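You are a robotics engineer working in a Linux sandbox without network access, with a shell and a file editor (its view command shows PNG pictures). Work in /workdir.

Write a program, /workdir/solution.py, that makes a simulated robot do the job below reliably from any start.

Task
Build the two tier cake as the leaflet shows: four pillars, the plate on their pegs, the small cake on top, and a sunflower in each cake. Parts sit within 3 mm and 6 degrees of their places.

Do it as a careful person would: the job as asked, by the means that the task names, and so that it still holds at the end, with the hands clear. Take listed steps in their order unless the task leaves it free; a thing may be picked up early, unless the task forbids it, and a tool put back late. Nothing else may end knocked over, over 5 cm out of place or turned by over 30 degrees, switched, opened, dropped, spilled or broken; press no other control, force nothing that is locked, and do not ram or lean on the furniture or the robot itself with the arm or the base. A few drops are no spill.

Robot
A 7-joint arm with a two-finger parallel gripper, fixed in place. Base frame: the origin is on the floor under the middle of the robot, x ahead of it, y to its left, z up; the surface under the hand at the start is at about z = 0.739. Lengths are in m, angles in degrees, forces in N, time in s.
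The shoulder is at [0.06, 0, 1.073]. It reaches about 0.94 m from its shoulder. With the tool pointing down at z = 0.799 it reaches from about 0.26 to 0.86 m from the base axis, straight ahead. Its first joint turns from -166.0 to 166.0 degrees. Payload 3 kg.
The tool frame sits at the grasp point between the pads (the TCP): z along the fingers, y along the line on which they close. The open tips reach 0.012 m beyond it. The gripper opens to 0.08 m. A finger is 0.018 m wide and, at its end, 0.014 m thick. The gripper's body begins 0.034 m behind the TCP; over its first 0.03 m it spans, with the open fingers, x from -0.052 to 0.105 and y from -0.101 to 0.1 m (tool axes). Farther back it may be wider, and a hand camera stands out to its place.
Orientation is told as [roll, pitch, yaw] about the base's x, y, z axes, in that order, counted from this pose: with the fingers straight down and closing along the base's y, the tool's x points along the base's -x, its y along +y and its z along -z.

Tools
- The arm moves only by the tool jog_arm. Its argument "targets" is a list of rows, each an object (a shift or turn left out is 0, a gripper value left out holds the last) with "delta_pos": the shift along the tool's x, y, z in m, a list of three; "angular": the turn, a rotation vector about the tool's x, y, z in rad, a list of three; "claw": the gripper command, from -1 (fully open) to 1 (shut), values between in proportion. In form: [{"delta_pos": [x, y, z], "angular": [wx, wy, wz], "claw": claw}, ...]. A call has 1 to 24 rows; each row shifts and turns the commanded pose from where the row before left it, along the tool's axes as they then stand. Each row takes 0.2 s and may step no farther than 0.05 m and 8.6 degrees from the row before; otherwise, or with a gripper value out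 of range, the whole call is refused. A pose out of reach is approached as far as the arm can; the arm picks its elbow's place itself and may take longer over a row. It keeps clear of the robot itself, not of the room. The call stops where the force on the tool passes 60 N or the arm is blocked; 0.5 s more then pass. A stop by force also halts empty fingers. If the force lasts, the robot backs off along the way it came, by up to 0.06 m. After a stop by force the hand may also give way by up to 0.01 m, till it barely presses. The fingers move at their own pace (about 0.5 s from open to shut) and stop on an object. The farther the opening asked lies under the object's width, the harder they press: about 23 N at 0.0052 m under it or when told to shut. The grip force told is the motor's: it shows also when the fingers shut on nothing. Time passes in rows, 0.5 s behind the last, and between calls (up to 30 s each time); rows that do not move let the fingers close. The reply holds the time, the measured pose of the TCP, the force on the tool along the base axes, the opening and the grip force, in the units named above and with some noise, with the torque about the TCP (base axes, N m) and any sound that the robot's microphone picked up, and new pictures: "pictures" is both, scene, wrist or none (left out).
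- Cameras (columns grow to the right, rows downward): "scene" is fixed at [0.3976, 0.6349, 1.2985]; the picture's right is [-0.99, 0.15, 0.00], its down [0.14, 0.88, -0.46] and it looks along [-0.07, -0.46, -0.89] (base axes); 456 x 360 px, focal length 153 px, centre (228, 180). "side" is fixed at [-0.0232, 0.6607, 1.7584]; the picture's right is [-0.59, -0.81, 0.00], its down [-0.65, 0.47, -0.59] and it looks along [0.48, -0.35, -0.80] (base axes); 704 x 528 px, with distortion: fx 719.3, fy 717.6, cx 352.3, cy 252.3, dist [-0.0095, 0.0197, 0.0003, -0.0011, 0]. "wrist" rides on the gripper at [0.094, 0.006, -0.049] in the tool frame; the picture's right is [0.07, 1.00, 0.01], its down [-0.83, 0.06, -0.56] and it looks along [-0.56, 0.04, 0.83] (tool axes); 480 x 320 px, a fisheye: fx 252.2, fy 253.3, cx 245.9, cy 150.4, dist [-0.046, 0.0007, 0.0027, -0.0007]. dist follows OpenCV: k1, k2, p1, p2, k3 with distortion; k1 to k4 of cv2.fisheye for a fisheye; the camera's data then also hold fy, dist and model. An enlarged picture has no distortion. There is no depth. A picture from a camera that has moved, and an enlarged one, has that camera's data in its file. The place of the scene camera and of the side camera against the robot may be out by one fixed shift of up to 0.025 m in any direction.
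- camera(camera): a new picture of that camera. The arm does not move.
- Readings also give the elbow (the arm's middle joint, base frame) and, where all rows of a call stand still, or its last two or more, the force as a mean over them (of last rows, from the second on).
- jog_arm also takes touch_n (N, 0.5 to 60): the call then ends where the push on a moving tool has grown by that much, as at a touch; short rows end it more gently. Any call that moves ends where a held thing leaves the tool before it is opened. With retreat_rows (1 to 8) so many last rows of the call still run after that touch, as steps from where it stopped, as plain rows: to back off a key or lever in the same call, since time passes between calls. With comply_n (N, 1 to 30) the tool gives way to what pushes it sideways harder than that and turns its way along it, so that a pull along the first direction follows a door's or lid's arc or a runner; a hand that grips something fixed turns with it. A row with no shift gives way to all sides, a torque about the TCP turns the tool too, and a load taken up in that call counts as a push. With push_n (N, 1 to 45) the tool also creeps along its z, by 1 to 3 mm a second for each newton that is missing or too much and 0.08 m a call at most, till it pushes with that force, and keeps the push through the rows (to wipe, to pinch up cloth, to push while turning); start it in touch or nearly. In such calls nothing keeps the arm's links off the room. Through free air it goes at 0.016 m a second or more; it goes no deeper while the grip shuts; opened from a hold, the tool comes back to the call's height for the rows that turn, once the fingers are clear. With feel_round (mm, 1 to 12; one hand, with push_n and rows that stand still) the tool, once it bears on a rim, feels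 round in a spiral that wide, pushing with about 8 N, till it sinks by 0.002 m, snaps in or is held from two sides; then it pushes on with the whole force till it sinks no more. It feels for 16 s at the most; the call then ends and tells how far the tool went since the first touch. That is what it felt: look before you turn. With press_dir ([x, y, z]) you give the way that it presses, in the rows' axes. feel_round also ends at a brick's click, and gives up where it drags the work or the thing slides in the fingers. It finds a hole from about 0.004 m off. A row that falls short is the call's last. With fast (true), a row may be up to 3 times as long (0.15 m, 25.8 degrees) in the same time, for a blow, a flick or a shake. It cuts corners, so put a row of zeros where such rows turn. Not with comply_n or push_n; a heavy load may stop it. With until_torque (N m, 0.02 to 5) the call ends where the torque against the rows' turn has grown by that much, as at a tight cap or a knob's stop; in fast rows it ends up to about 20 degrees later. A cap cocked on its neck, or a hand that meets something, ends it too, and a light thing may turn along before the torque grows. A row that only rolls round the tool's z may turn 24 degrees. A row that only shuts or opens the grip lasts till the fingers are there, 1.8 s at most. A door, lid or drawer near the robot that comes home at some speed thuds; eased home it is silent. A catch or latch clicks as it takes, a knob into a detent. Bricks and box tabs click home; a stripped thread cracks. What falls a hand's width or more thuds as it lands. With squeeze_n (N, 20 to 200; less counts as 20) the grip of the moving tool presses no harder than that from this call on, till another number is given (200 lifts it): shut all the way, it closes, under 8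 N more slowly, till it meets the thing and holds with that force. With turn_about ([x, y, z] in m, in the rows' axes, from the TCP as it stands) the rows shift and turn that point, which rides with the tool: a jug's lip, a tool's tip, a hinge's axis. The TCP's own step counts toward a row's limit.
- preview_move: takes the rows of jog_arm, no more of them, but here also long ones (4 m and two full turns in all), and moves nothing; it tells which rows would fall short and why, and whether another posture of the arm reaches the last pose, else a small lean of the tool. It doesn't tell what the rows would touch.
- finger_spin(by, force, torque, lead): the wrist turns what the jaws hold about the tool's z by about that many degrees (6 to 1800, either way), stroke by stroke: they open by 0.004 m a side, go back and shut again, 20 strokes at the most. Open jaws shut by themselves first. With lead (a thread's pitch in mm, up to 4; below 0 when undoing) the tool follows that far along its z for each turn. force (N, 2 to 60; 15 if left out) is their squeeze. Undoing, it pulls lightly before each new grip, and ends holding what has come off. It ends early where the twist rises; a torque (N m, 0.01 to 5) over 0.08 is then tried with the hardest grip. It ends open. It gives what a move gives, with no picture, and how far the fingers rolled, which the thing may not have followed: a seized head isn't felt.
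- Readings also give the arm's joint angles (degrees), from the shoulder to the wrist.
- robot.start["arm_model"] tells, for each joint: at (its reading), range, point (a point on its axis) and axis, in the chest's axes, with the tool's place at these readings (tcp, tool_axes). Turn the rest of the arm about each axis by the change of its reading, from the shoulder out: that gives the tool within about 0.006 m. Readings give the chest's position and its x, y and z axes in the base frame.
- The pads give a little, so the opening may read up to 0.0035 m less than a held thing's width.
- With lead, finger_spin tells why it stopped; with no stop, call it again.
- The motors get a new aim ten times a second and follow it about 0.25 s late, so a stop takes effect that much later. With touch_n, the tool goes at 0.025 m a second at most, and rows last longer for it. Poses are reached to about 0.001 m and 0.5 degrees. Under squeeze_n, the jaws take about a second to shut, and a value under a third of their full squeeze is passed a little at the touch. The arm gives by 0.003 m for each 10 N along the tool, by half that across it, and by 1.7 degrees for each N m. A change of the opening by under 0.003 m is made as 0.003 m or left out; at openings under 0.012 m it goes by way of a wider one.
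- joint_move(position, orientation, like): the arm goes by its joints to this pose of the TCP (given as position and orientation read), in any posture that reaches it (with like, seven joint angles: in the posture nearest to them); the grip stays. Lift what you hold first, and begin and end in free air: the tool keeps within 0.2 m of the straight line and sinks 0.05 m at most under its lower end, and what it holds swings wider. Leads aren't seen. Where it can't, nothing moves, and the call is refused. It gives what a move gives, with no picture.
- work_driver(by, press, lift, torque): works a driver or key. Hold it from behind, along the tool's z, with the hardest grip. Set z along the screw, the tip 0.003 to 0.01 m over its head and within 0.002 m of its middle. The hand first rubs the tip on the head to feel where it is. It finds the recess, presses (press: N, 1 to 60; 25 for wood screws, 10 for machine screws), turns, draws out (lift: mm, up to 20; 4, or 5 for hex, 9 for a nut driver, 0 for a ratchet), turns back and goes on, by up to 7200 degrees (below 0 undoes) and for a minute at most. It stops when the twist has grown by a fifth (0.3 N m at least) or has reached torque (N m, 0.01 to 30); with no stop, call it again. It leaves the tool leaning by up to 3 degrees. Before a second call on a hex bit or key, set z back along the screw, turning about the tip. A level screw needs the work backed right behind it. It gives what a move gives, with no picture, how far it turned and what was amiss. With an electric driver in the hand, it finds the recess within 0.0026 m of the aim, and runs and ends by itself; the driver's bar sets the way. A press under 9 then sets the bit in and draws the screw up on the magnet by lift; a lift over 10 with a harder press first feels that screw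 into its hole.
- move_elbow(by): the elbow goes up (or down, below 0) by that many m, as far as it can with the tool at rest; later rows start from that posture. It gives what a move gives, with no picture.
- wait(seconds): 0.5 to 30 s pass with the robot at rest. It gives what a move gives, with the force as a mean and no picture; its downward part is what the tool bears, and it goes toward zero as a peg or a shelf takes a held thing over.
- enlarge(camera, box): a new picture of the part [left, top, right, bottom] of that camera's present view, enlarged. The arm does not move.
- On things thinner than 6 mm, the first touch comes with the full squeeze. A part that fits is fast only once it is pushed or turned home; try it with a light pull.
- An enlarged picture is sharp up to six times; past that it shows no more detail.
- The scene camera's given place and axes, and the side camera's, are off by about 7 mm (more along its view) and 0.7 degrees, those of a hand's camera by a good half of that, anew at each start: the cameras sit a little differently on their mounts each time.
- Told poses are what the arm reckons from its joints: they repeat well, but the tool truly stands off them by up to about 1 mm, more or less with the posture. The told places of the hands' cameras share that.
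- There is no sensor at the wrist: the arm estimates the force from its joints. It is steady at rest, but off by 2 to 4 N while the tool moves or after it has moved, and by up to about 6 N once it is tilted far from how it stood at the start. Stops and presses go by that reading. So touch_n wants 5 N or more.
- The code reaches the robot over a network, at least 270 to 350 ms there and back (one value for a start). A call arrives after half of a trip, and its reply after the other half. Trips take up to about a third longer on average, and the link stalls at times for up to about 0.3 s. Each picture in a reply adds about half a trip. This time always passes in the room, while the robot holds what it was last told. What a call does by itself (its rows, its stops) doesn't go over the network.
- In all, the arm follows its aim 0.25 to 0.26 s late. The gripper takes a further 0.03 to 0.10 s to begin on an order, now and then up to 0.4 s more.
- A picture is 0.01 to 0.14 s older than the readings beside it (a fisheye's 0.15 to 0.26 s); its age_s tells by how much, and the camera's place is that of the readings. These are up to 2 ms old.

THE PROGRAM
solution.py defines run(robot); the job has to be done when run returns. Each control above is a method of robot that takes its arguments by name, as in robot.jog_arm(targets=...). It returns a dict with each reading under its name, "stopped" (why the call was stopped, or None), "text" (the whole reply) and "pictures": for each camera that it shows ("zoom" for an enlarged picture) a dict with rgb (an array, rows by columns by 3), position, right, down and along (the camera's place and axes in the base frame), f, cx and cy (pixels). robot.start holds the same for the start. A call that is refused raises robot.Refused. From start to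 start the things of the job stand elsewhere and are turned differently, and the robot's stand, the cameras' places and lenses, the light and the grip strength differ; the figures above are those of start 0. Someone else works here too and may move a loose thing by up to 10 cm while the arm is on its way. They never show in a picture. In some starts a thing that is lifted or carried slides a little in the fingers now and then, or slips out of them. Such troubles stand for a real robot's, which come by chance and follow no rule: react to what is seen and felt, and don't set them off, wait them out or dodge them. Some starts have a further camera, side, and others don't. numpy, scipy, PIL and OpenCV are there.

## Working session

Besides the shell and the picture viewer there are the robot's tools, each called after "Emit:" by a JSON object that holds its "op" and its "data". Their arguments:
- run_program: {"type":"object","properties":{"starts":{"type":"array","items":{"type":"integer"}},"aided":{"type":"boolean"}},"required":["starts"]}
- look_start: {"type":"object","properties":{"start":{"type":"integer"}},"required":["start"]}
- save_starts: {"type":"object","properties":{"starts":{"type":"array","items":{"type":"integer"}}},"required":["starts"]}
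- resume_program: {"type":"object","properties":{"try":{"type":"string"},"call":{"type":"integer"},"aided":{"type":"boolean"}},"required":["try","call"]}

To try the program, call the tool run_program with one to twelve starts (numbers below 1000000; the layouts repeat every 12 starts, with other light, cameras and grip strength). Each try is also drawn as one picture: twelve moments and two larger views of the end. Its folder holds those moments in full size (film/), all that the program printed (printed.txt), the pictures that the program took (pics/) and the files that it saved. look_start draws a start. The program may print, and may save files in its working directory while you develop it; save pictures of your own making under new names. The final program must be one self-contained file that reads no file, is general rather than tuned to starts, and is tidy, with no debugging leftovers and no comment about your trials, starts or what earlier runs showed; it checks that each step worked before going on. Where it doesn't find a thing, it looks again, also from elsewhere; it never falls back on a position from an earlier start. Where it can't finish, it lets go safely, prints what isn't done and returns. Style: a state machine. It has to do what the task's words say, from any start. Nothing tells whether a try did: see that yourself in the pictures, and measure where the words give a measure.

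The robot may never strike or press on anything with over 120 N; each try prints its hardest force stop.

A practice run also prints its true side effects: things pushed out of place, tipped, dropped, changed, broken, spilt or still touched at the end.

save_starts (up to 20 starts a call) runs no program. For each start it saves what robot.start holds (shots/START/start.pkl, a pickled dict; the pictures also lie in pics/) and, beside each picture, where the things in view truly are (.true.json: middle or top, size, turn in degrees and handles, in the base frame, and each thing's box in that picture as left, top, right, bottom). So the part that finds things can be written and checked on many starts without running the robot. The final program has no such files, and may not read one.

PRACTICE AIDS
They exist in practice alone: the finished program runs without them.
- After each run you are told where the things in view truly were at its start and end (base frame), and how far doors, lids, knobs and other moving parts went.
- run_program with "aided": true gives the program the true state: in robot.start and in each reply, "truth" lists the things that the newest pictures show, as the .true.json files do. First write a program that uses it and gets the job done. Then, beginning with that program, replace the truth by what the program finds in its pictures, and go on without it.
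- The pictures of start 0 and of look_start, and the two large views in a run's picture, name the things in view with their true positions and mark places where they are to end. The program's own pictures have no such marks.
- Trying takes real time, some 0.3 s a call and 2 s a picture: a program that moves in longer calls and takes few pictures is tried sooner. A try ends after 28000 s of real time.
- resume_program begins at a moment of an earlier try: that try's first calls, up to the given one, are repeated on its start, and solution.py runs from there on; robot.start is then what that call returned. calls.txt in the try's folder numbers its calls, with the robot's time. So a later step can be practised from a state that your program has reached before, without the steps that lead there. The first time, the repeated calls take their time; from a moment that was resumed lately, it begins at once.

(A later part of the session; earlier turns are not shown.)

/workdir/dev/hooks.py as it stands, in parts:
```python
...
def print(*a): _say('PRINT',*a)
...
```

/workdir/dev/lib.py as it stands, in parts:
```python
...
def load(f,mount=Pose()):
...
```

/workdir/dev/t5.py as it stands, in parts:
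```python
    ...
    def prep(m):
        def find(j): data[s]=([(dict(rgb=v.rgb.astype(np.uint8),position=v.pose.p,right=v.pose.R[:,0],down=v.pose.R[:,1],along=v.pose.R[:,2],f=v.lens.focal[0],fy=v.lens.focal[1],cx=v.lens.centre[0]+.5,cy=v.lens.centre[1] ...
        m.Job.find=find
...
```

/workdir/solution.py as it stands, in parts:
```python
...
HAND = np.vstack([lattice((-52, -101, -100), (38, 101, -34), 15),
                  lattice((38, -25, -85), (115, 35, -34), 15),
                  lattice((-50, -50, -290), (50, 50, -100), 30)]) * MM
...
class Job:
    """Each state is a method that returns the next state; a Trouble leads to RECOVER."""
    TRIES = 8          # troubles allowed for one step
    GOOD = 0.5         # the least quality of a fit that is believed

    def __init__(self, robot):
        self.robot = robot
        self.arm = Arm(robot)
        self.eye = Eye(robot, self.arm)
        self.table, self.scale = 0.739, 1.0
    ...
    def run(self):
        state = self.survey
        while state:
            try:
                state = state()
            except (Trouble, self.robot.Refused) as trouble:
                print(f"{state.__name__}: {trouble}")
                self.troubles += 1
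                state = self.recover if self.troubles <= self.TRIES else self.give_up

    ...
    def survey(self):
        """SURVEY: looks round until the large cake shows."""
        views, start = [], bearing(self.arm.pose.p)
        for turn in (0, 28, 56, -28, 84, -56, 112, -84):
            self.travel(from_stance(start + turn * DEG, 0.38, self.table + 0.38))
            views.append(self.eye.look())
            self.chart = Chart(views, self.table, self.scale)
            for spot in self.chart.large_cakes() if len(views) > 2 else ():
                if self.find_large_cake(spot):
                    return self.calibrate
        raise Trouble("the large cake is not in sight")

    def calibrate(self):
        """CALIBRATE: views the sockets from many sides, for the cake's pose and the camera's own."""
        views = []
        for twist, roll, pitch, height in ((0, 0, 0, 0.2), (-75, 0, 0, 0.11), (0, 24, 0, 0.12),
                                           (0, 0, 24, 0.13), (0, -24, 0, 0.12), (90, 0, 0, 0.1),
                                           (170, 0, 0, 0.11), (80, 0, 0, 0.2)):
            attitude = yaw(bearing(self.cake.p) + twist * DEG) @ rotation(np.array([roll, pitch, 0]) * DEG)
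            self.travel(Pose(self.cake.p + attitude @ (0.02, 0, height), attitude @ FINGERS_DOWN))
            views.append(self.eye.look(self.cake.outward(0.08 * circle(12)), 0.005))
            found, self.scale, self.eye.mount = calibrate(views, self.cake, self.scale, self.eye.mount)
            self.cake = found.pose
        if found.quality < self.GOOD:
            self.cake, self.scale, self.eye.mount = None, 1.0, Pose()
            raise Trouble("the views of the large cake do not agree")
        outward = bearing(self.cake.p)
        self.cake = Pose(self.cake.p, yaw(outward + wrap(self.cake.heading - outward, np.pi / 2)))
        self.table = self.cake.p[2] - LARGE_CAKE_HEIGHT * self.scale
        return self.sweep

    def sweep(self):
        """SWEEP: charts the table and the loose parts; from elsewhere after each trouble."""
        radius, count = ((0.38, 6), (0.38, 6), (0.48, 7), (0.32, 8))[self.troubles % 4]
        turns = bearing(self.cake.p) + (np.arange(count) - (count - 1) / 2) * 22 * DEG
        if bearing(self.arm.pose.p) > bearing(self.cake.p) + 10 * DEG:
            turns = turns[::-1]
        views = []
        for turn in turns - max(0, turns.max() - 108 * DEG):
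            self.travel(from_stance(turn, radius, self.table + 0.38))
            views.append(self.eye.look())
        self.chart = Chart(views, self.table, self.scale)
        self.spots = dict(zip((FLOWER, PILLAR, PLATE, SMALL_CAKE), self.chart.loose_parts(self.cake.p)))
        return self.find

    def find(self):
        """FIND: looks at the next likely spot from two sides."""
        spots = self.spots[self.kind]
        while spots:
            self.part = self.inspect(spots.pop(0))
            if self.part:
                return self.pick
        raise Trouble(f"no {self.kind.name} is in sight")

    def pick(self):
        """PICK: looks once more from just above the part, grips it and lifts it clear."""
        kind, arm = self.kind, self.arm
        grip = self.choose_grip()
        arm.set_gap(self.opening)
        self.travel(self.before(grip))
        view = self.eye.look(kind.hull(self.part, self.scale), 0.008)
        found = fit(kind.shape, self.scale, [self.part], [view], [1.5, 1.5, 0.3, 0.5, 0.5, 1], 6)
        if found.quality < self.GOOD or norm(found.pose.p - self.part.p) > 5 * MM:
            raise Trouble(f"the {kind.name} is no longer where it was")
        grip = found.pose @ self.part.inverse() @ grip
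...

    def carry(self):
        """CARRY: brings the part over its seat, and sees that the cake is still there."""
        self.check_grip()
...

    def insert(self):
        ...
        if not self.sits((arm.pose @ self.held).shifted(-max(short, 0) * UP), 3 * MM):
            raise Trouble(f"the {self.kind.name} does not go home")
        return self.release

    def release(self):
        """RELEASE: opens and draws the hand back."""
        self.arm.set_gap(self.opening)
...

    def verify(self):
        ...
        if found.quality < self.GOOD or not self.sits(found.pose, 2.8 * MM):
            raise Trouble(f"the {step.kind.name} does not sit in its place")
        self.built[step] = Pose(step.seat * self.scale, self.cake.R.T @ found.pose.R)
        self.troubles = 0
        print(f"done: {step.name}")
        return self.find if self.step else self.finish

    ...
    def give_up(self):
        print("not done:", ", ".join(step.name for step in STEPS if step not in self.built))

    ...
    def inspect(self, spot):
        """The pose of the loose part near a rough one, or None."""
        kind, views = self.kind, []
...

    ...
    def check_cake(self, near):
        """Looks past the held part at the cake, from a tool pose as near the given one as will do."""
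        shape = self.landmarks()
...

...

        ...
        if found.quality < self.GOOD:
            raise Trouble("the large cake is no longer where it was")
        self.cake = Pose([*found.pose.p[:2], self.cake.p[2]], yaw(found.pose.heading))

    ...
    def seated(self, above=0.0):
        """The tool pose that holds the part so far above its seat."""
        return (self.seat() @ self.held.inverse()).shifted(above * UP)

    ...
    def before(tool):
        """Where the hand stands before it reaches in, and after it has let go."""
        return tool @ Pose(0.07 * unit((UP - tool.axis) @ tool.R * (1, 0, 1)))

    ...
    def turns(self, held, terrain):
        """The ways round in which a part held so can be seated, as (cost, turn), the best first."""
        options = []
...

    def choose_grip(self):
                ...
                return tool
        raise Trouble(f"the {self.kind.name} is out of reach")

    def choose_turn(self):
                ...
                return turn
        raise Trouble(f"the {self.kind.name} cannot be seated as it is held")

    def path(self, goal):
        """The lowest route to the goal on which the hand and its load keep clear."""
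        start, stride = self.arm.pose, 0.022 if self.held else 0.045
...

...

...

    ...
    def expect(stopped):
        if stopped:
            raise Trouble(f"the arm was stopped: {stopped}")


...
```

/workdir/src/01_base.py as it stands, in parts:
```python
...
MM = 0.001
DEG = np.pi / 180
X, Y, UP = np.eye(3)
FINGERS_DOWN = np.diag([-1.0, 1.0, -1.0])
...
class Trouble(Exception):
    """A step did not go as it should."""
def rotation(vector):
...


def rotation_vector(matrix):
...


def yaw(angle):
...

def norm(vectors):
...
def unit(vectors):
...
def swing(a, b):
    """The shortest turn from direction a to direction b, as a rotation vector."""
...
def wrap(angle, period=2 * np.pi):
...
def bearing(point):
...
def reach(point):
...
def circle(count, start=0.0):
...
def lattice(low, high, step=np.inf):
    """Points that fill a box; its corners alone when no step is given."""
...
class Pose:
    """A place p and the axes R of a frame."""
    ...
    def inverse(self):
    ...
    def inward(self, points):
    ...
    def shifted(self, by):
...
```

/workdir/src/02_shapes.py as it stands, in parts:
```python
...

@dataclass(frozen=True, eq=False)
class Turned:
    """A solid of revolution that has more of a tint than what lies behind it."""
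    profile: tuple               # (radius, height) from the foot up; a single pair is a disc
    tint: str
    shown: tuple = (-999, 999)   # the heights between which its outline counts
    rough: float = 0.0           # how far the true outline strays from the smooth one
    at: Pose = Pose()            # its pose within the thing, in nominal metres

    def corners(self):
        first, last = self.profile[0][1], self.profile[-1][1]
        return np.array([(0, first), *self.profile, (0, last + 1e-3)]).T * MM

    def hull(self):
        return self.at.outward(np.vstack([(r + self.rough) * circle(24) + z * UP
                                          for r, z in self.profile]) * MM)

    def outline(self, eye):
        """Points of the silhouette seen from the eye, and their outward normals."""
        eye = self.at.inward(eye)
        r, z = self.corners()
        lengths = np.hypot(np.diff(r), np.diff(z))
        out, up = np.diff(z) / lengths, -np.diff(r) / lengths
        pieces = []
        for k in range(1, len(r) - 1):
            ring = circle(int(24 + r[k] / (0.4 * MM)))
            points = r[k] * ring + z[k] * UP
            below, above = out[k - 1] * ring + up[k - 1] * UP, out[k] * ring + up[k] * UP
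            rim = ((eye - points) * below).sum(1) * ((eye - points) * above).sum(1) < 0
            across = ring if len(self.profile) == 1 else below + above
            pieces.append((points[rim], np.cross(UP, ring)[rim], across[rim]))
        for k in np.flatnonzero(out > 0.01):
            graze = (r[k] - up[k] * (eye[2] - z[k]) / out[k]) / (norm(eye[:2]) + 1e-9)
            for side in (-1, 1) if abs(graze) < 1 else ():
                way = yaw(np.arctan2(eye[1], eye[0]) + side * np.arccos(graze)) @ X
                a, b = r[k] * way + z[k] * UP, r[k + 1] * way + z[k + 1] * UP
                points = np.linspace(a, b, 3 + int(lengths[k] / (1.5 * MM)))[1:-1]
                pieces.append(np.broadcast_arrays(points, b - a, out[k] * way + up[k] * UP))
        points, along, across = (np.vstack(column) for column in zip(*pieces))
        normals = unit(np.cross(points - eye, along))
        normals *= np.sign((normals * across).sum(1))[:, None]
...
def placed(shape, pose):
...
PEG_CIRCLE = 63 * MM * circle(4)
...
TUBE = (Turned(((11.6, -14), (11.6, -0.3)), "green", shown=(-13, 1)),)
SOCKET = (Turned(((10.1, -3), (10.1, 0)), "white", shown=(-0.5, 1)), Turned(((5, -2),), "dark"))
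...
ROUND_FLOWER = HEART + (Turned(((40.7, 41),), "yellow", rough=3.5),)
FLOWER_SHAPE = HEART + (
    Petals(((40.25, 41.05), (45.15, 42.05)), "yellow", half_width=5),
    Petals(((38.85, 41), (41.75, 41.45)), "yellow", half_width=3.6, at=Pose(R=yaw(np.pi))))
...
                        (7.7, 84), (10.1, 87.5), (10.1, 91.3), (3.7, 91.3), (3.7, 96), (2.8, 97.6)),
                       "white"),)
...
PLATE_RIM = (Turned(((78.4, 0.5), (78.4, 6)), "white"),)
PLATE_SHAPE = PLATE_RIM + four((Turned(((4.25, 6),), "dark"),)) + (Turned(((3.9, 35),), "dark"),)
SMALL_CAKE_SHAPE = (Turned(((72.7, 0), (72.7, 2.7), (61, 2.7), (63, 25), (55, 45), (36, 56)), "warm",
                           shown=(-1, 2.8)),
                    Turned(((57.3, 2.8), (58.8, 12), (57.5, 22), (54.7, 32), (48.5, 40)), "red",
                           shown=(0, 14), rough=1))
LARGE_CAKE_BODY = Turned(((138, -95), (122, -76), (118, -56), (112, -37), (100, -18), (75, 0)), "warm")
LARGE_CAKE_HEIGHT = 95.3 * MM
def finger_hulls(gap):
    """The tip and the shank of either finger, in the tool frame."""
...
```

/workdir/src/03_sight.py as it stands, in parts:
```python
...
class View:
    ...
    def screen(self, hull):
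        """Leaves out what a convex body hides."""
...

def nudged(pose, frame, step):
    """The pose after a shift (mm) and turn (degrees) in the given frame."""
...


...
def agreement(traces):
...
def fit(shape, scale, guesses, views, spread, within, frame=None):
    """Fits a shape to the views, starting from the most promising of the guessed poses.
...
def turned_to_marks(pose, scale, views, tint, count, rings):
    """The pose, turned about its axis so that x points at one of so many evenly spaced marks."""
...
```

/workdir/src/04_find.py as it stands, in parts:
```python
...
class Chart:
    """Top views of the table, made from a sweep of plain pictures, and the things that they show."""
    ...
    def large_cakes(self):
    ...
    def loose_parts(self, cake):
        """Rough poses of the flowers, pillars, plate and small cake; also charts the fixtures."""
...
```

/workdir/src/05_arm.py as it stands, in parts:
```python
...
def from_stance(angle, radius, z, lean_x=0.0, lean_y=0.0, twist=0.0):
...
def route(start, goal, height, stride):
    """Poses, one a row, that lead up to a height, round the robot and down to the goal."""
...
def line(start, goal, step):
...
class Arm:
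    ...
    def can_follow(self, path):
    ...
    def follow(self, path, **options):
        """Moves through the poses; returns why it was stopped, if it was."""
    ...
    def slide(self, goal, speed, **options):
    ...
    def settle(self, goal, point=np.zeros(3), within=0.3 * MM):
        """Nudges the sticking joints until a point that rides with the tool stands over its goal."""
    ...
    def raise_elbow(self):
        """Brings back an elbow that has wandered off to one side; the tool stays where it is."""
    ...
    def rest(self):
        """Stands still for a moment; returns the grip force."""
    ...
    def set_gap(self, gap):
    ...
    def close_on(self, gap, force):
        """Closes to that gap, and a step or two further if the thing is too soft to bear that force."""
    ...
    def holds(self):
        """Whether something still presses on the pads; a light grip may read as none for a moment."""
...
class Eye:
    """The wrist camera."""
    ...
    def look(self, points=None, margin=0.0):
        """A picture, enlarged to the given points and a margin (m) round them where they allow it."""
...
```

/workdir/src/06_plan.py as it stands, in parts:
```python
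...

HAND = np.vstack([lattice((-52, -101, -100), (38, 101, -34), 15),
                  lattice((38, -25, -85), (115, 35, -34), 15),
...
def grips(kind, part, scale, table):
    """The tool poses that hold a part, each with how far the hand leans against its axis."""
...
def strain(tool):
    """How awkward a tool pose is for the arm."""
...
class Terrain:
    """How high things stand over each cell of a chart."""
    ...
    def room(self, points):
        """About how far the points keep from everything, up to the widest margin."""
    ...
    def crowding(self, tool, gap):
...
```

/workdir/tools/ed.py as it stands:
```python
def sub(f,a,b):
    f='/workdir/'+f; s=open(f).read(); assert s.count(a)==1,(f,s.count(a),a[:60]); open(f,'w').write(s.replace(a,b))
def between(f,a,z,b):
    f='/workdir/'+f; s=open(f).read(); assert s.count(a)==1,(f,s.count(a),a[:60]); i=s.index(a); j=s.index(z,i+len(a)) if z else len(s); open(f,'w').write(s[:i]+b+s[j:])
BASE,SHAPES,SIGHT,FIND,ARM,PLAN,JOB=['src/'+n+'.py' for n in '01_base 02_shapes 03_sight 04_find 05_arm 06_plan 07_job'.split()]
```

```bash
cd /workdir && python - <<'E'
exec(open('tools/ed.py').read())
# shapes: the stem of a pillar is mostly hidden
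between(SHAPES,'PILLAR_SHAPE = (','PLATE_RIM =','''WHOLE_PILLAR = (Turned(((3, 0), (4.5, 2), (4.5, 32.4), (10.1, 32.4), (10.1, 35.6), (7.7, 40.5),
                        (7.7, 84), (10.1, 87.5), (10.1, 91.3), (3.7, 91.3), (3.7, 96), (2.8, 97.6)),
                       "white"),)
PILLAR_SHAPE = (replace(WHOLE_PILLAR[0], shown=(33, 99)),)
''')
between(PLAN,'@dataclass(frozen=True, eq=False)\nclass Kind:','HAND = np.vstack','''@dataclass(frozen=True, eq=False)
class Kind:
    """A kind of part, how to see it and how to hold it; sizes are nominal."""
    name: str
    shape: tuple
    round_shape: tuple    # for searching: it looks the same however it is turned about its axis
    height: float
    middle: float         # the height of what the chart shows of it
    tilts: tuple          # by about how many degrees it may lie tilted when it has fallen
    width: float          # where it is held
    slack: float          # how much wider the jaws open
    pinch: float          # how far under the width they are sent at first
    force: float          # with how much it is to be held
    tips: float           # how high the finger tips stand on the part
    press: float          # how far past its seat it is lowered; a squeezed ring won't pass its post
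    aside: float = 0.0    # how far from its axis the grip is
    roll: float = 0.0     # by how much the outer finger of such a grip is rolled downward
    leans: tuple = (0,)   # by how many degrees the hand may lean against its axis
    marks: tuple = ()     # what tells its turn: tint, count, and the rings that they lie on
    turns: int = 24       # in how many ways round it may be seated
    large: bool = False   # whether one picture tells how far off it is

    @property
    def soft(self):
        return self.force < 7

    def hull(self, pose, scale):
        return pose.outward(np.vstack([solid.hull() for solid in self.shape]) * scale)


FLOWER = Kind("sunflower", FLOWER_SHAPE, ROUND_FLOWER, height=51.3 * MM, middle=42 * MM, tilts=(23, 47, 68),
              width=34.2 * MM, slack=12 * MM, pinch=5.3 * MM, force=3.0, tips=42.5 * MM, press=-0.5 * MM,
              leans=(0, 12, 22, 30, 37, 44, 52, 60, 68), marks=("yellow", 11, ((42, 41.5), (43, 41.5))))
PILLAR = Kind("pillar", PILLAR_SHAPE, WHOLE_PILLAR, height=97.6 * MM, middle=62 * MM, tilts=(65, 90, 115),
              width=20 * MM, slack=14 * MM, pinch=5 * MM, force=12, tips=77 * MM, press=1.5 * MM,
              leans=(0, 20, 40, 55, 70, 90))
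PLATE = Kind("plate", PLATE_SHAPE, PLATE_RIM, height=37.5 * MM, middle=5 * MM, tilts=(15, 30),
             width=20.5 * MM, slack=16 * MM, pinch=6 * MM, force=12, tips=17 * MM, press=1.5 * MM,
             leans=(0, 12, 22), marks=("dark", 4, ((62, 6), (64, 6))), turns=4, large=True)
SMALL_CAKE = Kind("small cake", SMALL_CAKE_SHAPE, SMALL_CAKE_SHAPE, height=56 * MM, middle=30 * MM,
                  tilts=(15, 30), width=51 * MM, slack=8.4 * MM, pinch=2.9 * MM, force=6.0, tips=18 * MM,
                  press=-31.5 * MM, aside=36.8 * MM, roll=15 * DEG,
                  marks=("white", 12, ((30, 55), (38, 53), (46, 48))), turns=12, large=True)


@dataclass(frozen=True, eq=False)
class Step:
    """A step of the leaflet."""
    name: str
    kind: Kind
    seat: np.ndarray   # where the part's foot belongs, from the top of the large cake's tube
    depth: float       # how far it slides into or onto what takes it


LOWER_STEPS = (
    Step("sunflower in the large cake", FLOWER, -32.5 * MM * UP, 33 * MM),
    *(Step(f"{name} pillar", PILLAR, PEG_CIRCLE[k] - 32.4 * MM * UP, 33 * MM)
      for name, k in (("far", 0), ("left", 1), ("right", 3), ("near", 2))))
PLATE_STEP = Step("plate on the pillars", PLATE, 59 * MM * UP, 6.5 * MM)
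CAKE_STEP = Step("small cake on the plate", SMALL_CAKE, 65 * MM * UP, 31.5 * MM)
STEPS = (*LOWER_STEPS, PLATE_STEP, CAKE_STEP, Step("sunflower in the small cake", FLOWER, 89 * MM * UP, 8 * MM))

''')
sub(SIGHT,'''def nudged(pose, frame, step):''','''def nudged(pose, frame, step):''')
E
cat > src/07_job.py <<'E'
# -------------------------------------------------------------------------------- state machine

class Job:
    """Each state is a method that returns the next state; a Trouble leads to RECOVER."""
    TRIES = 8          # troubles allowed for one step
    GOOD = 0.5         # the least quality of a fit that is believed
    HOVER = 0.075      # how far over its seat a part is brought
    CLEAR = 0.31       # at this height over the table the hand passes over everything

    def __init__(self, robot):
        self.robot = robot
        self.arm = Arm(robot)
        self.eye = Eye(robot, self.arm)
        self.table, self.scale = 0.739, 1.0
        self.cake = None      # the top of the large cake's tube, with x toward a socket
        self.chart = None
        self.spots = {}       # kind -> rough poses of the loose parts
        self.built = {}       # step -> the part's pose on the large cake
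        self.part = None      # the pose of the part to be picked
        self.grip = None      # the tool pose at which it was picked
        self.held = None      # the pose of the held part in the tool frame
        self.turn = 0.0       # how far round its seat the held part goes down
        self.lost = []        # where the part was when it left the hand
        self.troubles = 0

    def run(self):
        state = self.survey
        while state:
            try:
                state = state()
            except (Trouble, self.robot.Refused) as trouble:
                print(f"{state.__name__}: {trouble}")
                self.troubles += 1
                state = self.recover if self.troubles <= self.TRIES and self.step else self.finish

    @property
    def step(self):
        return next((step for step in STEPS if step not in self.built), None)

    @property
    def kind(self):
        return self.step.kind

    # ----- states

    def survey(self):
        """SURVEY: looks round until the large cake shows."""
        views, start = [], bearing(np.array(self.robot.start["position"]))
        for turn in (0, 28, 56, -28, 84, -56, 112, -84):
            self.travel(from_stance(min(start + turn * DEG, 108 * DEG), 0.38, self.table + 0.38))
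            views.append(self.eye.look())
            self.chart = Chart(views, self.table, self.scale)
            for spot in self.chart.large_cakes() if len(views) > 2 else ():
                if self.find_large_cake(spot):
                    return self.calibrate
        raise Trouble("the large cake is not in sight")

    def calibrate(self):
        """CALIBRATE: views the sockets from many sides, for the cake's pose and the camera's own."""
        views = []
        for twist, roll, pitch, aside, height in (
                (0, 0, 0, 0.12, 0.17), (-75, 0, 0, 0, 0.11), (0, 24, 0, 0, 0.12), (0, 0, 0, -0.11, 0.15),
                (0, 0, 24, 0, 0.13), (0, -24, 0, 0, 0.12), (90, 0, 0, 0, 0.1), (170, 0, 0, 0, 0.11),
                (80, 0, 0, 0.1, 0.2)):
            attitude = yaw(bearing(self.cake.p) + twist * DEG) @ rotation(np.array([roll, pitch, 0]) * DEG)
            self.travel(Pose(self.cake.p + attitude @ (0.02, aside, height), attitude @ FINGERS_DOWN))
            views.append(self.eye.look(self.cake.outward(0.08 * circle(12)), 0.005))
            found, self.scale, self.eye.mount = calibrate(views, self.cake, self.scale, self.eye.mount)
            self.cake = found.pose
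            if agreement([trace for trace in found.traces if trace.view is views[-1]]) < self.GOOD:
                raise Trouble("the views of the large cake do not agree")
        outward = bearing(self.cake.p)
        self.cake = Pose(self.cake.p, yaw(outward + wrap(self.cake.heading - outward, np.pi / 2)))
        self.table = self.cake.p[2] - LARGE_CAKE_HEIGHT * self.scale
        return self.sweep

    def sweep(self):
        """SWEEP: charts the table and the loose parts; from elsewhere after each trouble."""
        radius, count = ((0.38, 6), (0.38, 6), (0.48, 7), (0.32, 8))[self.troubles % 4]
        turns = bearing(self.cake.p) + (np.arange(count) - (count - 1) / 2) * 22 * DEG
        if bearing(self.arm.pose.p) > bearing(self.cake.p) + 10 * DEG:
            turns = turns[::-1]
        views = []
        for turn in turns - max(0, turns.max() - 108 * DEG):
            self.travel(from_stance(turn, radius, self.table + 0.38))
            views.append(self.eye.look())
        self.chart = Chart(views, self.table, self.scale)
        if self.troubles and not any(map(self.find_large_cake, self.chart.large_cakes() + [self.cake.p])):
            print("the top of the large cake does not show as it should")
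        self.spots = {kind: [Pose(point - kind.middle * self.scale * UP) for point in points]
                      for kind, points in zip((FLOWER, PILLAR, PLATE, SMALL_CAKE),
                                              self.chart.loose_parts(self.cake.p))}
        return self.find

    def find(self):
        """FIND: looks at the likely spots, one by one, until the next part shows at one."""
        while self.lost or self.spots[self.kind]:
            self.part = self.inspect((self.lost or self.spots[self.kind]).pop(0))
            if self.part and not any(self.sits(step, self.part, 10 * MM) for step in self.built):
                if self.sits(self.step, self.part, 2 * MM):
                    self.turn = self.part.heading - self.cake.heading
                    return self.verify
                return self.pick
        raise Trouble(f"no {self.kind.name} is in sight")

    def pick(self):
        """PICK: looks once more from just above the part, grips it and lifts it clear."""
        kind, arm = self.kind, self.arm
        grip = self.choose_grip()
        arm.set_gap(self.opening)
        self.travel(self.before(grip))
        view = self.eye.look(kind.hull(self.part, self.scale), 0.008)
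        found = fit(kind.shape, self.scale, [self.part], [view], [1.5, 1.5, 0.03, 0.3, 0.3, 1], 6,
                    self.middle(self.part))
        if found.quality < 0.8 * self.GOOD or norm(found.pose.p - self.part.p) > 5 * MM:
            raise Trouble(f"the {kind.name} is no longer where it was")
        self.grip = found.pose @ self.part.inverse() @ grip
        self.expect(arm.slide(self.grip, 0.015, touch_n=9))
        arm.settle(self.grip, within=0.7 * MM)
        arm.close_on(kind.width * self.scale - kind.pinch, kind.force)
        if not arm.holds():
            raise Trouble(f"the fingers did not meet the {kind.name}")
        self.held = arm.pose.inverse() @ found.pose
        self.expect(arm.slide(arm.pose.shifted(0.05 * UP), 0.03))
        return self.carry

    def carry(self):
        """CARRY: brings the part over its seat, and sees that the cake is still there."""
        self.check_grip()
        self.turn = self.choose_turn()
        self.check_cake(self.seated(self.HOVER))
        self.travel(self.seated(self.HOVER))
        self.check_grip()
        return self.insert

    def insert(self):
        """INSERT: lowers the part slowly into its seat; where it meets a rim, tries close beside."""
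        arm, depth, short = self.arm, self.step.depth * self.scale, -self.kind.press * self.scale
        self.expect(arm.slide(self.seated(depth + 12 * MM), 0.04))
        self.check_grip()
        for beside in (np.zeros(3), *(1.8 * MM * circle(6))):
            mouth = self.seated(depth + 2 * MM).shifted(beside)
            arm.slide(mouth, 0.01, touch_n=9)
            arm.settle(mouth, self.held.p)
            arm.slide(self.seated(short).shifted(beside), 0.005, touch_n=7)
            self.check_grip()
            left = (arm.pose @ self.held).p[2] - self.seat().p[2] - max(short, 0)
            if left < 0.55 * depth:
                return self.release
        raise Trouble(f"the {self.kind.name} does not go home")

    def release(self):
        """RELEASE: opens and draws the hand back."""
        self.let_go()
        return self.verify

    def verify(self):
        """VERIFY: measures the part in its seat, and where the cake now stands."""
        step, views = self.step, self.top_views()
        found = fit(step.kind.shape, self.scale, [self.seat()], views, [2, 2, 5, 3, 3, 3], 8)
        self.cake = self.locate_cake([self.cake], views, 8) or self.cake
        if found.quality < self.GOOD or not self.sits(step, found.pose, 2.8 * MM):
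            raise Trouble(f"the {step.kind.name} does not sit in its place")
        self.built[step] = Pose(step.seat * self.scale, yaw(found.pose.heading - self.cake.heading))
        self.troubles, self.lost = 0, []
        print(f"done: {step.name}")
        return self.find if self.step else self.finish

    def recover(self):
        """RECOVER: backs off; tries once more with a part that is still held, or takes stock anew."""
        if self.held and self.arm.holds():
            self.arm.slide(self.arm.pose.shifted(0.04 * UP), 0.02)
            return self.carry if self.troubles % 2 else self.put_back
        self.let_go()
        if self.spots:
            return self.sweep
        self.cake, self.scale, self.eye.mount = None, 1.0, Pose()
        return self.survey

    def put_back(self):
        """PUT BACK: sets the held part down where it was picked."""
        self.travel(self.grip.shifted(0.06 * UP))
        self.arm.slide(self.grip, 0.008, touch_n=7)
        self.let_go()
        return self.sweep

    def finish(self):
        """FINISH: takes the empty hand away, and tells what is left undone."""
        with suppress(Trouble, self.robot.Refused):
            if self.held and self.arm.holds():
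                self.put_back()
        with suppress(Trouble, self.robot.Refused):
            if self.step:
                self.let_go()
            self.travel(from_stance(bearing(self.arm.pose.p), 0.36, self.table + 0.42))
        undone = [step.name for step in STEPS if step not in self.built]
        print("not done: " + ", ".join(undone) if undone else "the cake is built")

    # ----- seeing

    def middle(self, part):
        return Pose(part.outward(self.kind.middle * self.scale * UP))

    def landmarks(self):
        """The outlines that show on top of what is built so far, the middle one first."""
        shapes = {step: placed(step.kind.shape, Pose(step.seat, pose.R)) for step, pose in self.built.items()}
        return shapes.get(PLATE_STEP) or sum(
            (shapes.get(step) or placed(SOCKET if step.kind is PILLAR else TUBE, Pose(step.seat * (1, 1, 0)))
             for step in LOWER_STEPS), ())

    def locate_cake(self, guesses, views, within, rise=0.03):
        """The pose of the large cake by its landmarks, or None; rise is how unsure its height is."""
        found = fit(self.landmarks(), self.scale, guesses, views, [20, 20, rise, 0.03, 0.03, 5], within)
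        return Pose(found.pose.p, yaw(found.pose.heading)) if found.quality > self.GOOD else None

    def find_large_cake(self, spot):
        """Looks down on the large cake at a rough spot; tells whether its pose was found."""
        top = np.r_[spot[:2], self.table + LARGE_CAKE_HEIGHT * self.scale]
        self.travel(from_stance(bearing(top), reach(top) + 0.04, self.table + self.CLEAR))
        view = self.eye.look(top + 0.12 * circle(12))
        top = fit(self.landmarks()[:1], self.scale, [Pose(top)], [view], [50, 50] + [0.03] * 4, 45).pose.p
        heading, shares = (self.cake.heading, [0]) if self.cake else (0, [-0.08, -0.04, 0, 0.04, 0.08])
        guesses = [Pose(top + share * (top - view.pose.p), yaw(heading + angle * DEG))
                   for share in shares for angle in range(-45, 45, 3)]
        found = self.locate_cake(guesses, [view], 3, 0.03 if self.cake else 20)
        self.cake = found or self.cake
        return found is not None

    def top_views(self):
        """Two views of all that stands on the large cake, from either side."""
        top = np.r_[self.cake.p[:2], self.seat().p[2] + self.kind.height * self.scale]
        points = np.vstack([self.kind.hull(self.seat(), self.scale), self.cake.outward(0.08 * circle(12))])
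        views = []
        for side in self.sides(top):
            self.travel(from_stance(bearing(top) + side * 0.06 / reach(top), reach(top), top[2] + 0.12))
            views.append(self.eye.look(points, 0.008))
        return views

    def sides(self, point):
        """Left and right of a point, the nearer side first."""
        return (-1, 1) if bearing(self.arm.pose.p) < bearing(point) else (1, -1)

    def inspect(self, spot):
        """The pose of the loose part near a rough one, or None."""
        kind, views, middle = self.kind, [], self.middle(spot)
        upright = middle.shifted(-kind.middle * self.scale * UP)
        around = norm(kind.hull(upright, self.scale) - middle.p).max()
        for side in self.sides(middle.p):
            radius = np.clip(reach(middle.p) - 0.08, 0.36, 0.7)
            angle = min(bearing(middle.p), 110 * DEG - 0.12 / radius) + side * 0.12 / radius
            self.travel(from_stance(angle, radius, self.table + self.CLEAR))
            views.append(self.eye.look(middle.p[None], around + 0.025))
        tilted = [nudged(upright, middle, np.r_[0, 0, 0, tilt * way])
                  for tilt in kind.tilts for way in circle(min(36, 4 + tilt // 2))]
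        fits = []
        for guesses in ([upright], tilted):
            pose = fit(kind.round_shape, self.scale, guesses, views, [20, 20, 20, 8, 8, 5], 24, middle).pose
            if kind.marks:
                pose = turned_to_marks(pose, self.scale, views, *kind.marks)
            fits.append(fit(kind.shape, self.scale, [pose], views, [5, 5, 5, 5, 5, 2], 1, middle))
            if fits[-1].quality > 0.8:
                break
        found = max(fits, key=lambda one: one.quality)
        return found.pose if found.quality > self.GOOD else None

    def check_grip(self):
        """Sees that the part is still held, and measures how it sits in the fingers."""
        kind, arm = self.kind, self.arm
        view = self.eye.look(kind.hull(arm.pose @ self.held, self.scale), 0.006)
        pads = view.tool @ Pose(8 * MM * UP)
        sight = pads @ Pose(R=rotation(swing(X, unit(pads.inward(view.pose.p)))))
        squash = 1 - (arm.gap + arm.PAD_GIVE * arm.squeeze) / (kind.width * self.scale)
        fits = []
        for view.squash in squash + np.linspace(-0.03, 0.03, 7) if kind.soft else [0.0]:
            fits.append(fit(kind.shape, self.scale, [view.tool @ self.held], [view],
                            [1 if kind.large else 0.01, 1.5, 1.5, 2, 3, 2], 7, sight))
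        found = min(fits, key=lambda one: one.error)
        if found.quality < 0.8 * self.GOOD or not arm.holds():
            raise Trouble(f"the {kind.name} is not in the hand as it was")
        self.held = view.tool.inverse() @ found.pose

    def check_cake(self, near):
        """Looks past the held part at the cake, from a tool pose as near the given one as will do."""
        points = self.cake.outward(np.vstack([solid.hull() for solid in self.landmarks()]) * self.scale)
        held = self.kind.hull(self.held, self.scale)
        free = np.zeros(self.eye.lens.size[::-1], np.uint8)
        free[5:230, 20:-20] = 1
        cv2.fillConvexPoly(free, cv2.convexHull(self.eye.pixels(Pose(), held).astype(np.int32)), 0)

        def merit(shift):
            tool = near.shifted(shift)
            if not 0.33 < reach(tool.p) < reach(near.p) + 0.05 or strain(tool) > strain(near) + 0.5:
                return -np.inf
            pixels = self.eye.pixels(tool, points).astype(int).clip(0, self.eye.lens.size - 1)
            return min(free[pixels[:, 1], pixels[:, 0]].mean(), 0.55) - norm(shift)

        self.travel(near.shifted(max(lattice((-0.2, -0.2, 0), (0.2, 0.2, 0.15), 0.051), key=merit)))
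        view = self.eye.look(points, 0.005)
        view.screen(view.tool.outward(held))
        if CAKE_STEP in self.built:
            view.screen(SMALL_CAKE.hull(self.cake @ self.built[CAKE_STEP], self.scale))
        found = self.locate_cake([self.cake], [view], 8)
        if found is None:
            raise Trouble("the large cake is no longer where it was")
        if norm(found.p - self.cake.p) > 2 * MM:   # less is within the error of one slanted view
            self.cake = found

    # ----- planning and moving

    @property
    def opening(self):
        return self.kind.width * self.scale + self.kind.slack

    def seat(self, turn=None):
        return self.cake @ Pose(self.step.seat * self.scale, yaw(self.turn if turn is None else turn))

    def sits(self, step, pose, within):
        return norm(self.cake.inward(pose.p) - step.seat * self.scale) < within and pose.tilt < 5.5 * DEG

    def seated(self, above=0.0):
        """The tool pose that holds the part so far above its seat."""
        return (self.seat() @ self.held.inverse()).shifted(above * UP)

    @staticmethod
    def before(tool):
        """Where the hand stands before it reaches in, and after it has let go."""
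        return tool @ Pose(0.07 * unit((UP - tool.axis) @ tool.R * (1, 0, 1)))

    def terrain(self):
        hulls = [kind.hull(spot, self.scale) for kind, spots in self.spots.items() for spot in spots]
        if self.cake:
            hulls += [self.cake.outward(LARGE_CAKE_BODY.hull() * self.scale)]
            hulls += [step.kind.hull(self.cake @ pose, self.scale) for step, pose in self.built.items()]
        return Terrain(self.chart, hulls)

    def turns(self, held, terrain):
        """The ways round in which a part held so can be seated, as (cost, turn), the best first."""
        options = []
        for turn in np.linspace(0, 2 * np.pi, self.kind.turns, endpoint=False):
            tool = self.seat(turn) @ held.inverse()
            options.append((strain(tool) + terrain.crowding(tool, self.opening), turn))
        return sorted(options)

    def choose_grip(self):
        terrain = self.terrain()
        options = [(strain(tool) + terrain.crowding(tool, self.opening) + 3 * lean ** 2 + lean, tool)
                   for tool, lean in grips(self.kind, self.part, self.scale, self.table)]
        options = [(cost + 0.5 * self.turns(tool.inverse() @ self.part, terrain)[0][0], tool)
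                   for cost, tool in sorted(options, key=lambda option: option[0])[:16]]
        for cost, tool in sorted(options, key=lambda option: option[0]):
            if cost < np.inf and self.arm.can_follow(self.path(self.before(tool)) + [tool]):
                return tool
        raise Trouble(f"the {self.kind.name} is out of reach")

    def choose_turn(self):
        for cost, turn in self.turns(self.held, self.terrain()):
            tool = self.seat(turn) @ self.held.inverse()
            if cost < np.inf and self.arm.can_follow(self.path(tool.shifted(self.HOVER * UP)) + [tool]):
                return turn
        raise Trouble(f"the {self.kind.name} cannot be seated as it is held")

    def path(self, goal):
        """The lowest route to the goal on which the hand and its load keep clear."""
        start, stride = self.arm.pose, 0.022 if self.held else 0.045
        if self.chart is None:
            return route(start, goal, goal.p[2], stride)
        points = [HAND, *finger_hulls(self.arm.gap)]
        points = np.vstack(points + ([self.kind.hull(self.held, self.scale)] if self.held else []))
        terrain = self.terrain()
        ends = [(end.p, terrain.room(end.outward(points)) - 2 * MM) for end in (start, goal)]

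        def clear(pose):
            wanted = min(0.025, *(room + 0.5 * max(0, norm((pose.p - p)[:2]) - 0.02) for p, room in ends))
            return terrain.room(pose.outward(points)) > wanted

        for height in (0, *np.arange(max(start.p[2], goal.p[2]), self.table + 0.42, 0.025)):
            path = route(start, goal, height, stride)
            if all(clear(pose) for a, b in zip(path, path[1:]) for pose in line(a, b, 0.02)):
                break
        return path

    def travel(self, goal):
        off = self.arm.pose.inverse() @ goal
        if norm(off.p) > 4 * MM or norm(rotation_vector(off.R)) > 1.5 * DEG:
            self.expect(self.arm.follow(self.path(goal)))
            self.arm.raise_elbow()

    def let_go(self):
        """Opens the fingers and draws them back."""
        if self.held:
            self.lost, self.held = [self.arm.pose @ self.held], None
        self.arm.set_gap(max(self.opening, self.arm.gap))
        self.arm.rest()
        if self.arm.pose.p[2] < self.table + self.CLEAR:
            self.expect(self.arm.slide(self.before(self.arm.pose), 0.04))

    @staticmethod
    def expect(stopped):
        if stopped:
            raise Trouble(f"the arm was stopped: {stopped}")


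def run(robot):
    Job(robot).run()
E
cat dev/t5.py; python - <<'E'
import pickle
D=pickle.load(open('/workdir/dev/sweeps.pkl','rb')); v=D[48]; print(type(v[0][0][0]), v[0][0][0].keys(), v[1:4], {k:len(x) for k,x in v[4].items()})
import numpy as np,cv2
ims=[cv2.resize(np.asarray(D[s][0][k][0]['rgb'],np.uint8)[...,::-1],(384,256),interpolation=cv2.INTER_AREA) for s in sorted(D) for k in (1,4)]
cv2.imwrite('/tmp/a.png',np.vstack([np.hstack(ims[i:i+4]) for i in range(0,24,4)]))
E
```

```text
import sys; sys.path.insert(0,'dev'); exec(open('dev/lib.py').read())
from replay import *
data={}
for s in range(48,60):
    def prep(m):
        def find(j): data[s]=([(dict(rgb=v.rgb.astype(np.uint8),position=v.pose.p,right=v.pose.R[:,0],down=v.pose.R[:,1],along=v.pose.R[:,2],f=v.lens.focal[0],fy=v.lens.focal[1],cx=v.lens.centre[0]+.5,cy=v.lens.centre[1]+.5,dist=v.lens.fisheye,model='fisheye'),v.free) for v in j.chart.views],j.table,j.scale,j.cake.p,dict(m._TRUTH)); raise StopIteration
        m.Job.find=find
    replay(f'runs/016_start{s}',None,None,prep)
pickle.dump(data,open('dev/sweeps.pkl','wb'))
sheet([data[s][0][k][0]['rgb'][...,::-1] for s,k in((53,1),(53,4),(52,1),(58,1),(59,3),(55,3))],3,520)
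T=pickle.load(open('runs/016_start49/tape.pkl','rb'))
for i,(n,k,r) in enumerate(T):
    if 'position' in r and (i>44 or i%5==0): print(i,r['position'],r['joint angles'],r['stopped'] or '')
T=pickle.load(open('runs/016_start48/tape.pkl','rb')); B=None
for i,(n,k,r) in enumerate(T):
    if 'position' in r: P=Pose(r['position'],Rotation.from_euler('xyz',r['orientation'],degrees=True).as_matrix()@FINGERS_DOWN)
    elif r['pictures']:
        p=list(r['pictures'].values())[0]; C=Pose(p['position'],np.array([p['right'],p['down'],p['along']]).T); B=B or P.inverse()@C
        d=(P@B).inverse()@C
        if i>50: print(i,d.p*1e3,rotation_vector(d.R)/DEG,p.get('age_s'))
<class 'dict'> dict_keys(['rgb', 'position', 'right', 'down', 'along', 'f', 'fy', 'cx', 'cy', 'dist', 'model']) (np.float64(0.7397694974657534), np.float64(1.0316506068255207), array([0.45421238, 0.20124455, 0.8380858 ])) {'large lemon ring cake': 1, 'white cake pillar': 4, 'sunflower pick': 2, 'white separator plate': 1, 'red velvet top tier': 1, 'leaflet': 1, 'round riser': 1, 'pillar block': 1, 'flower block': 1}
```

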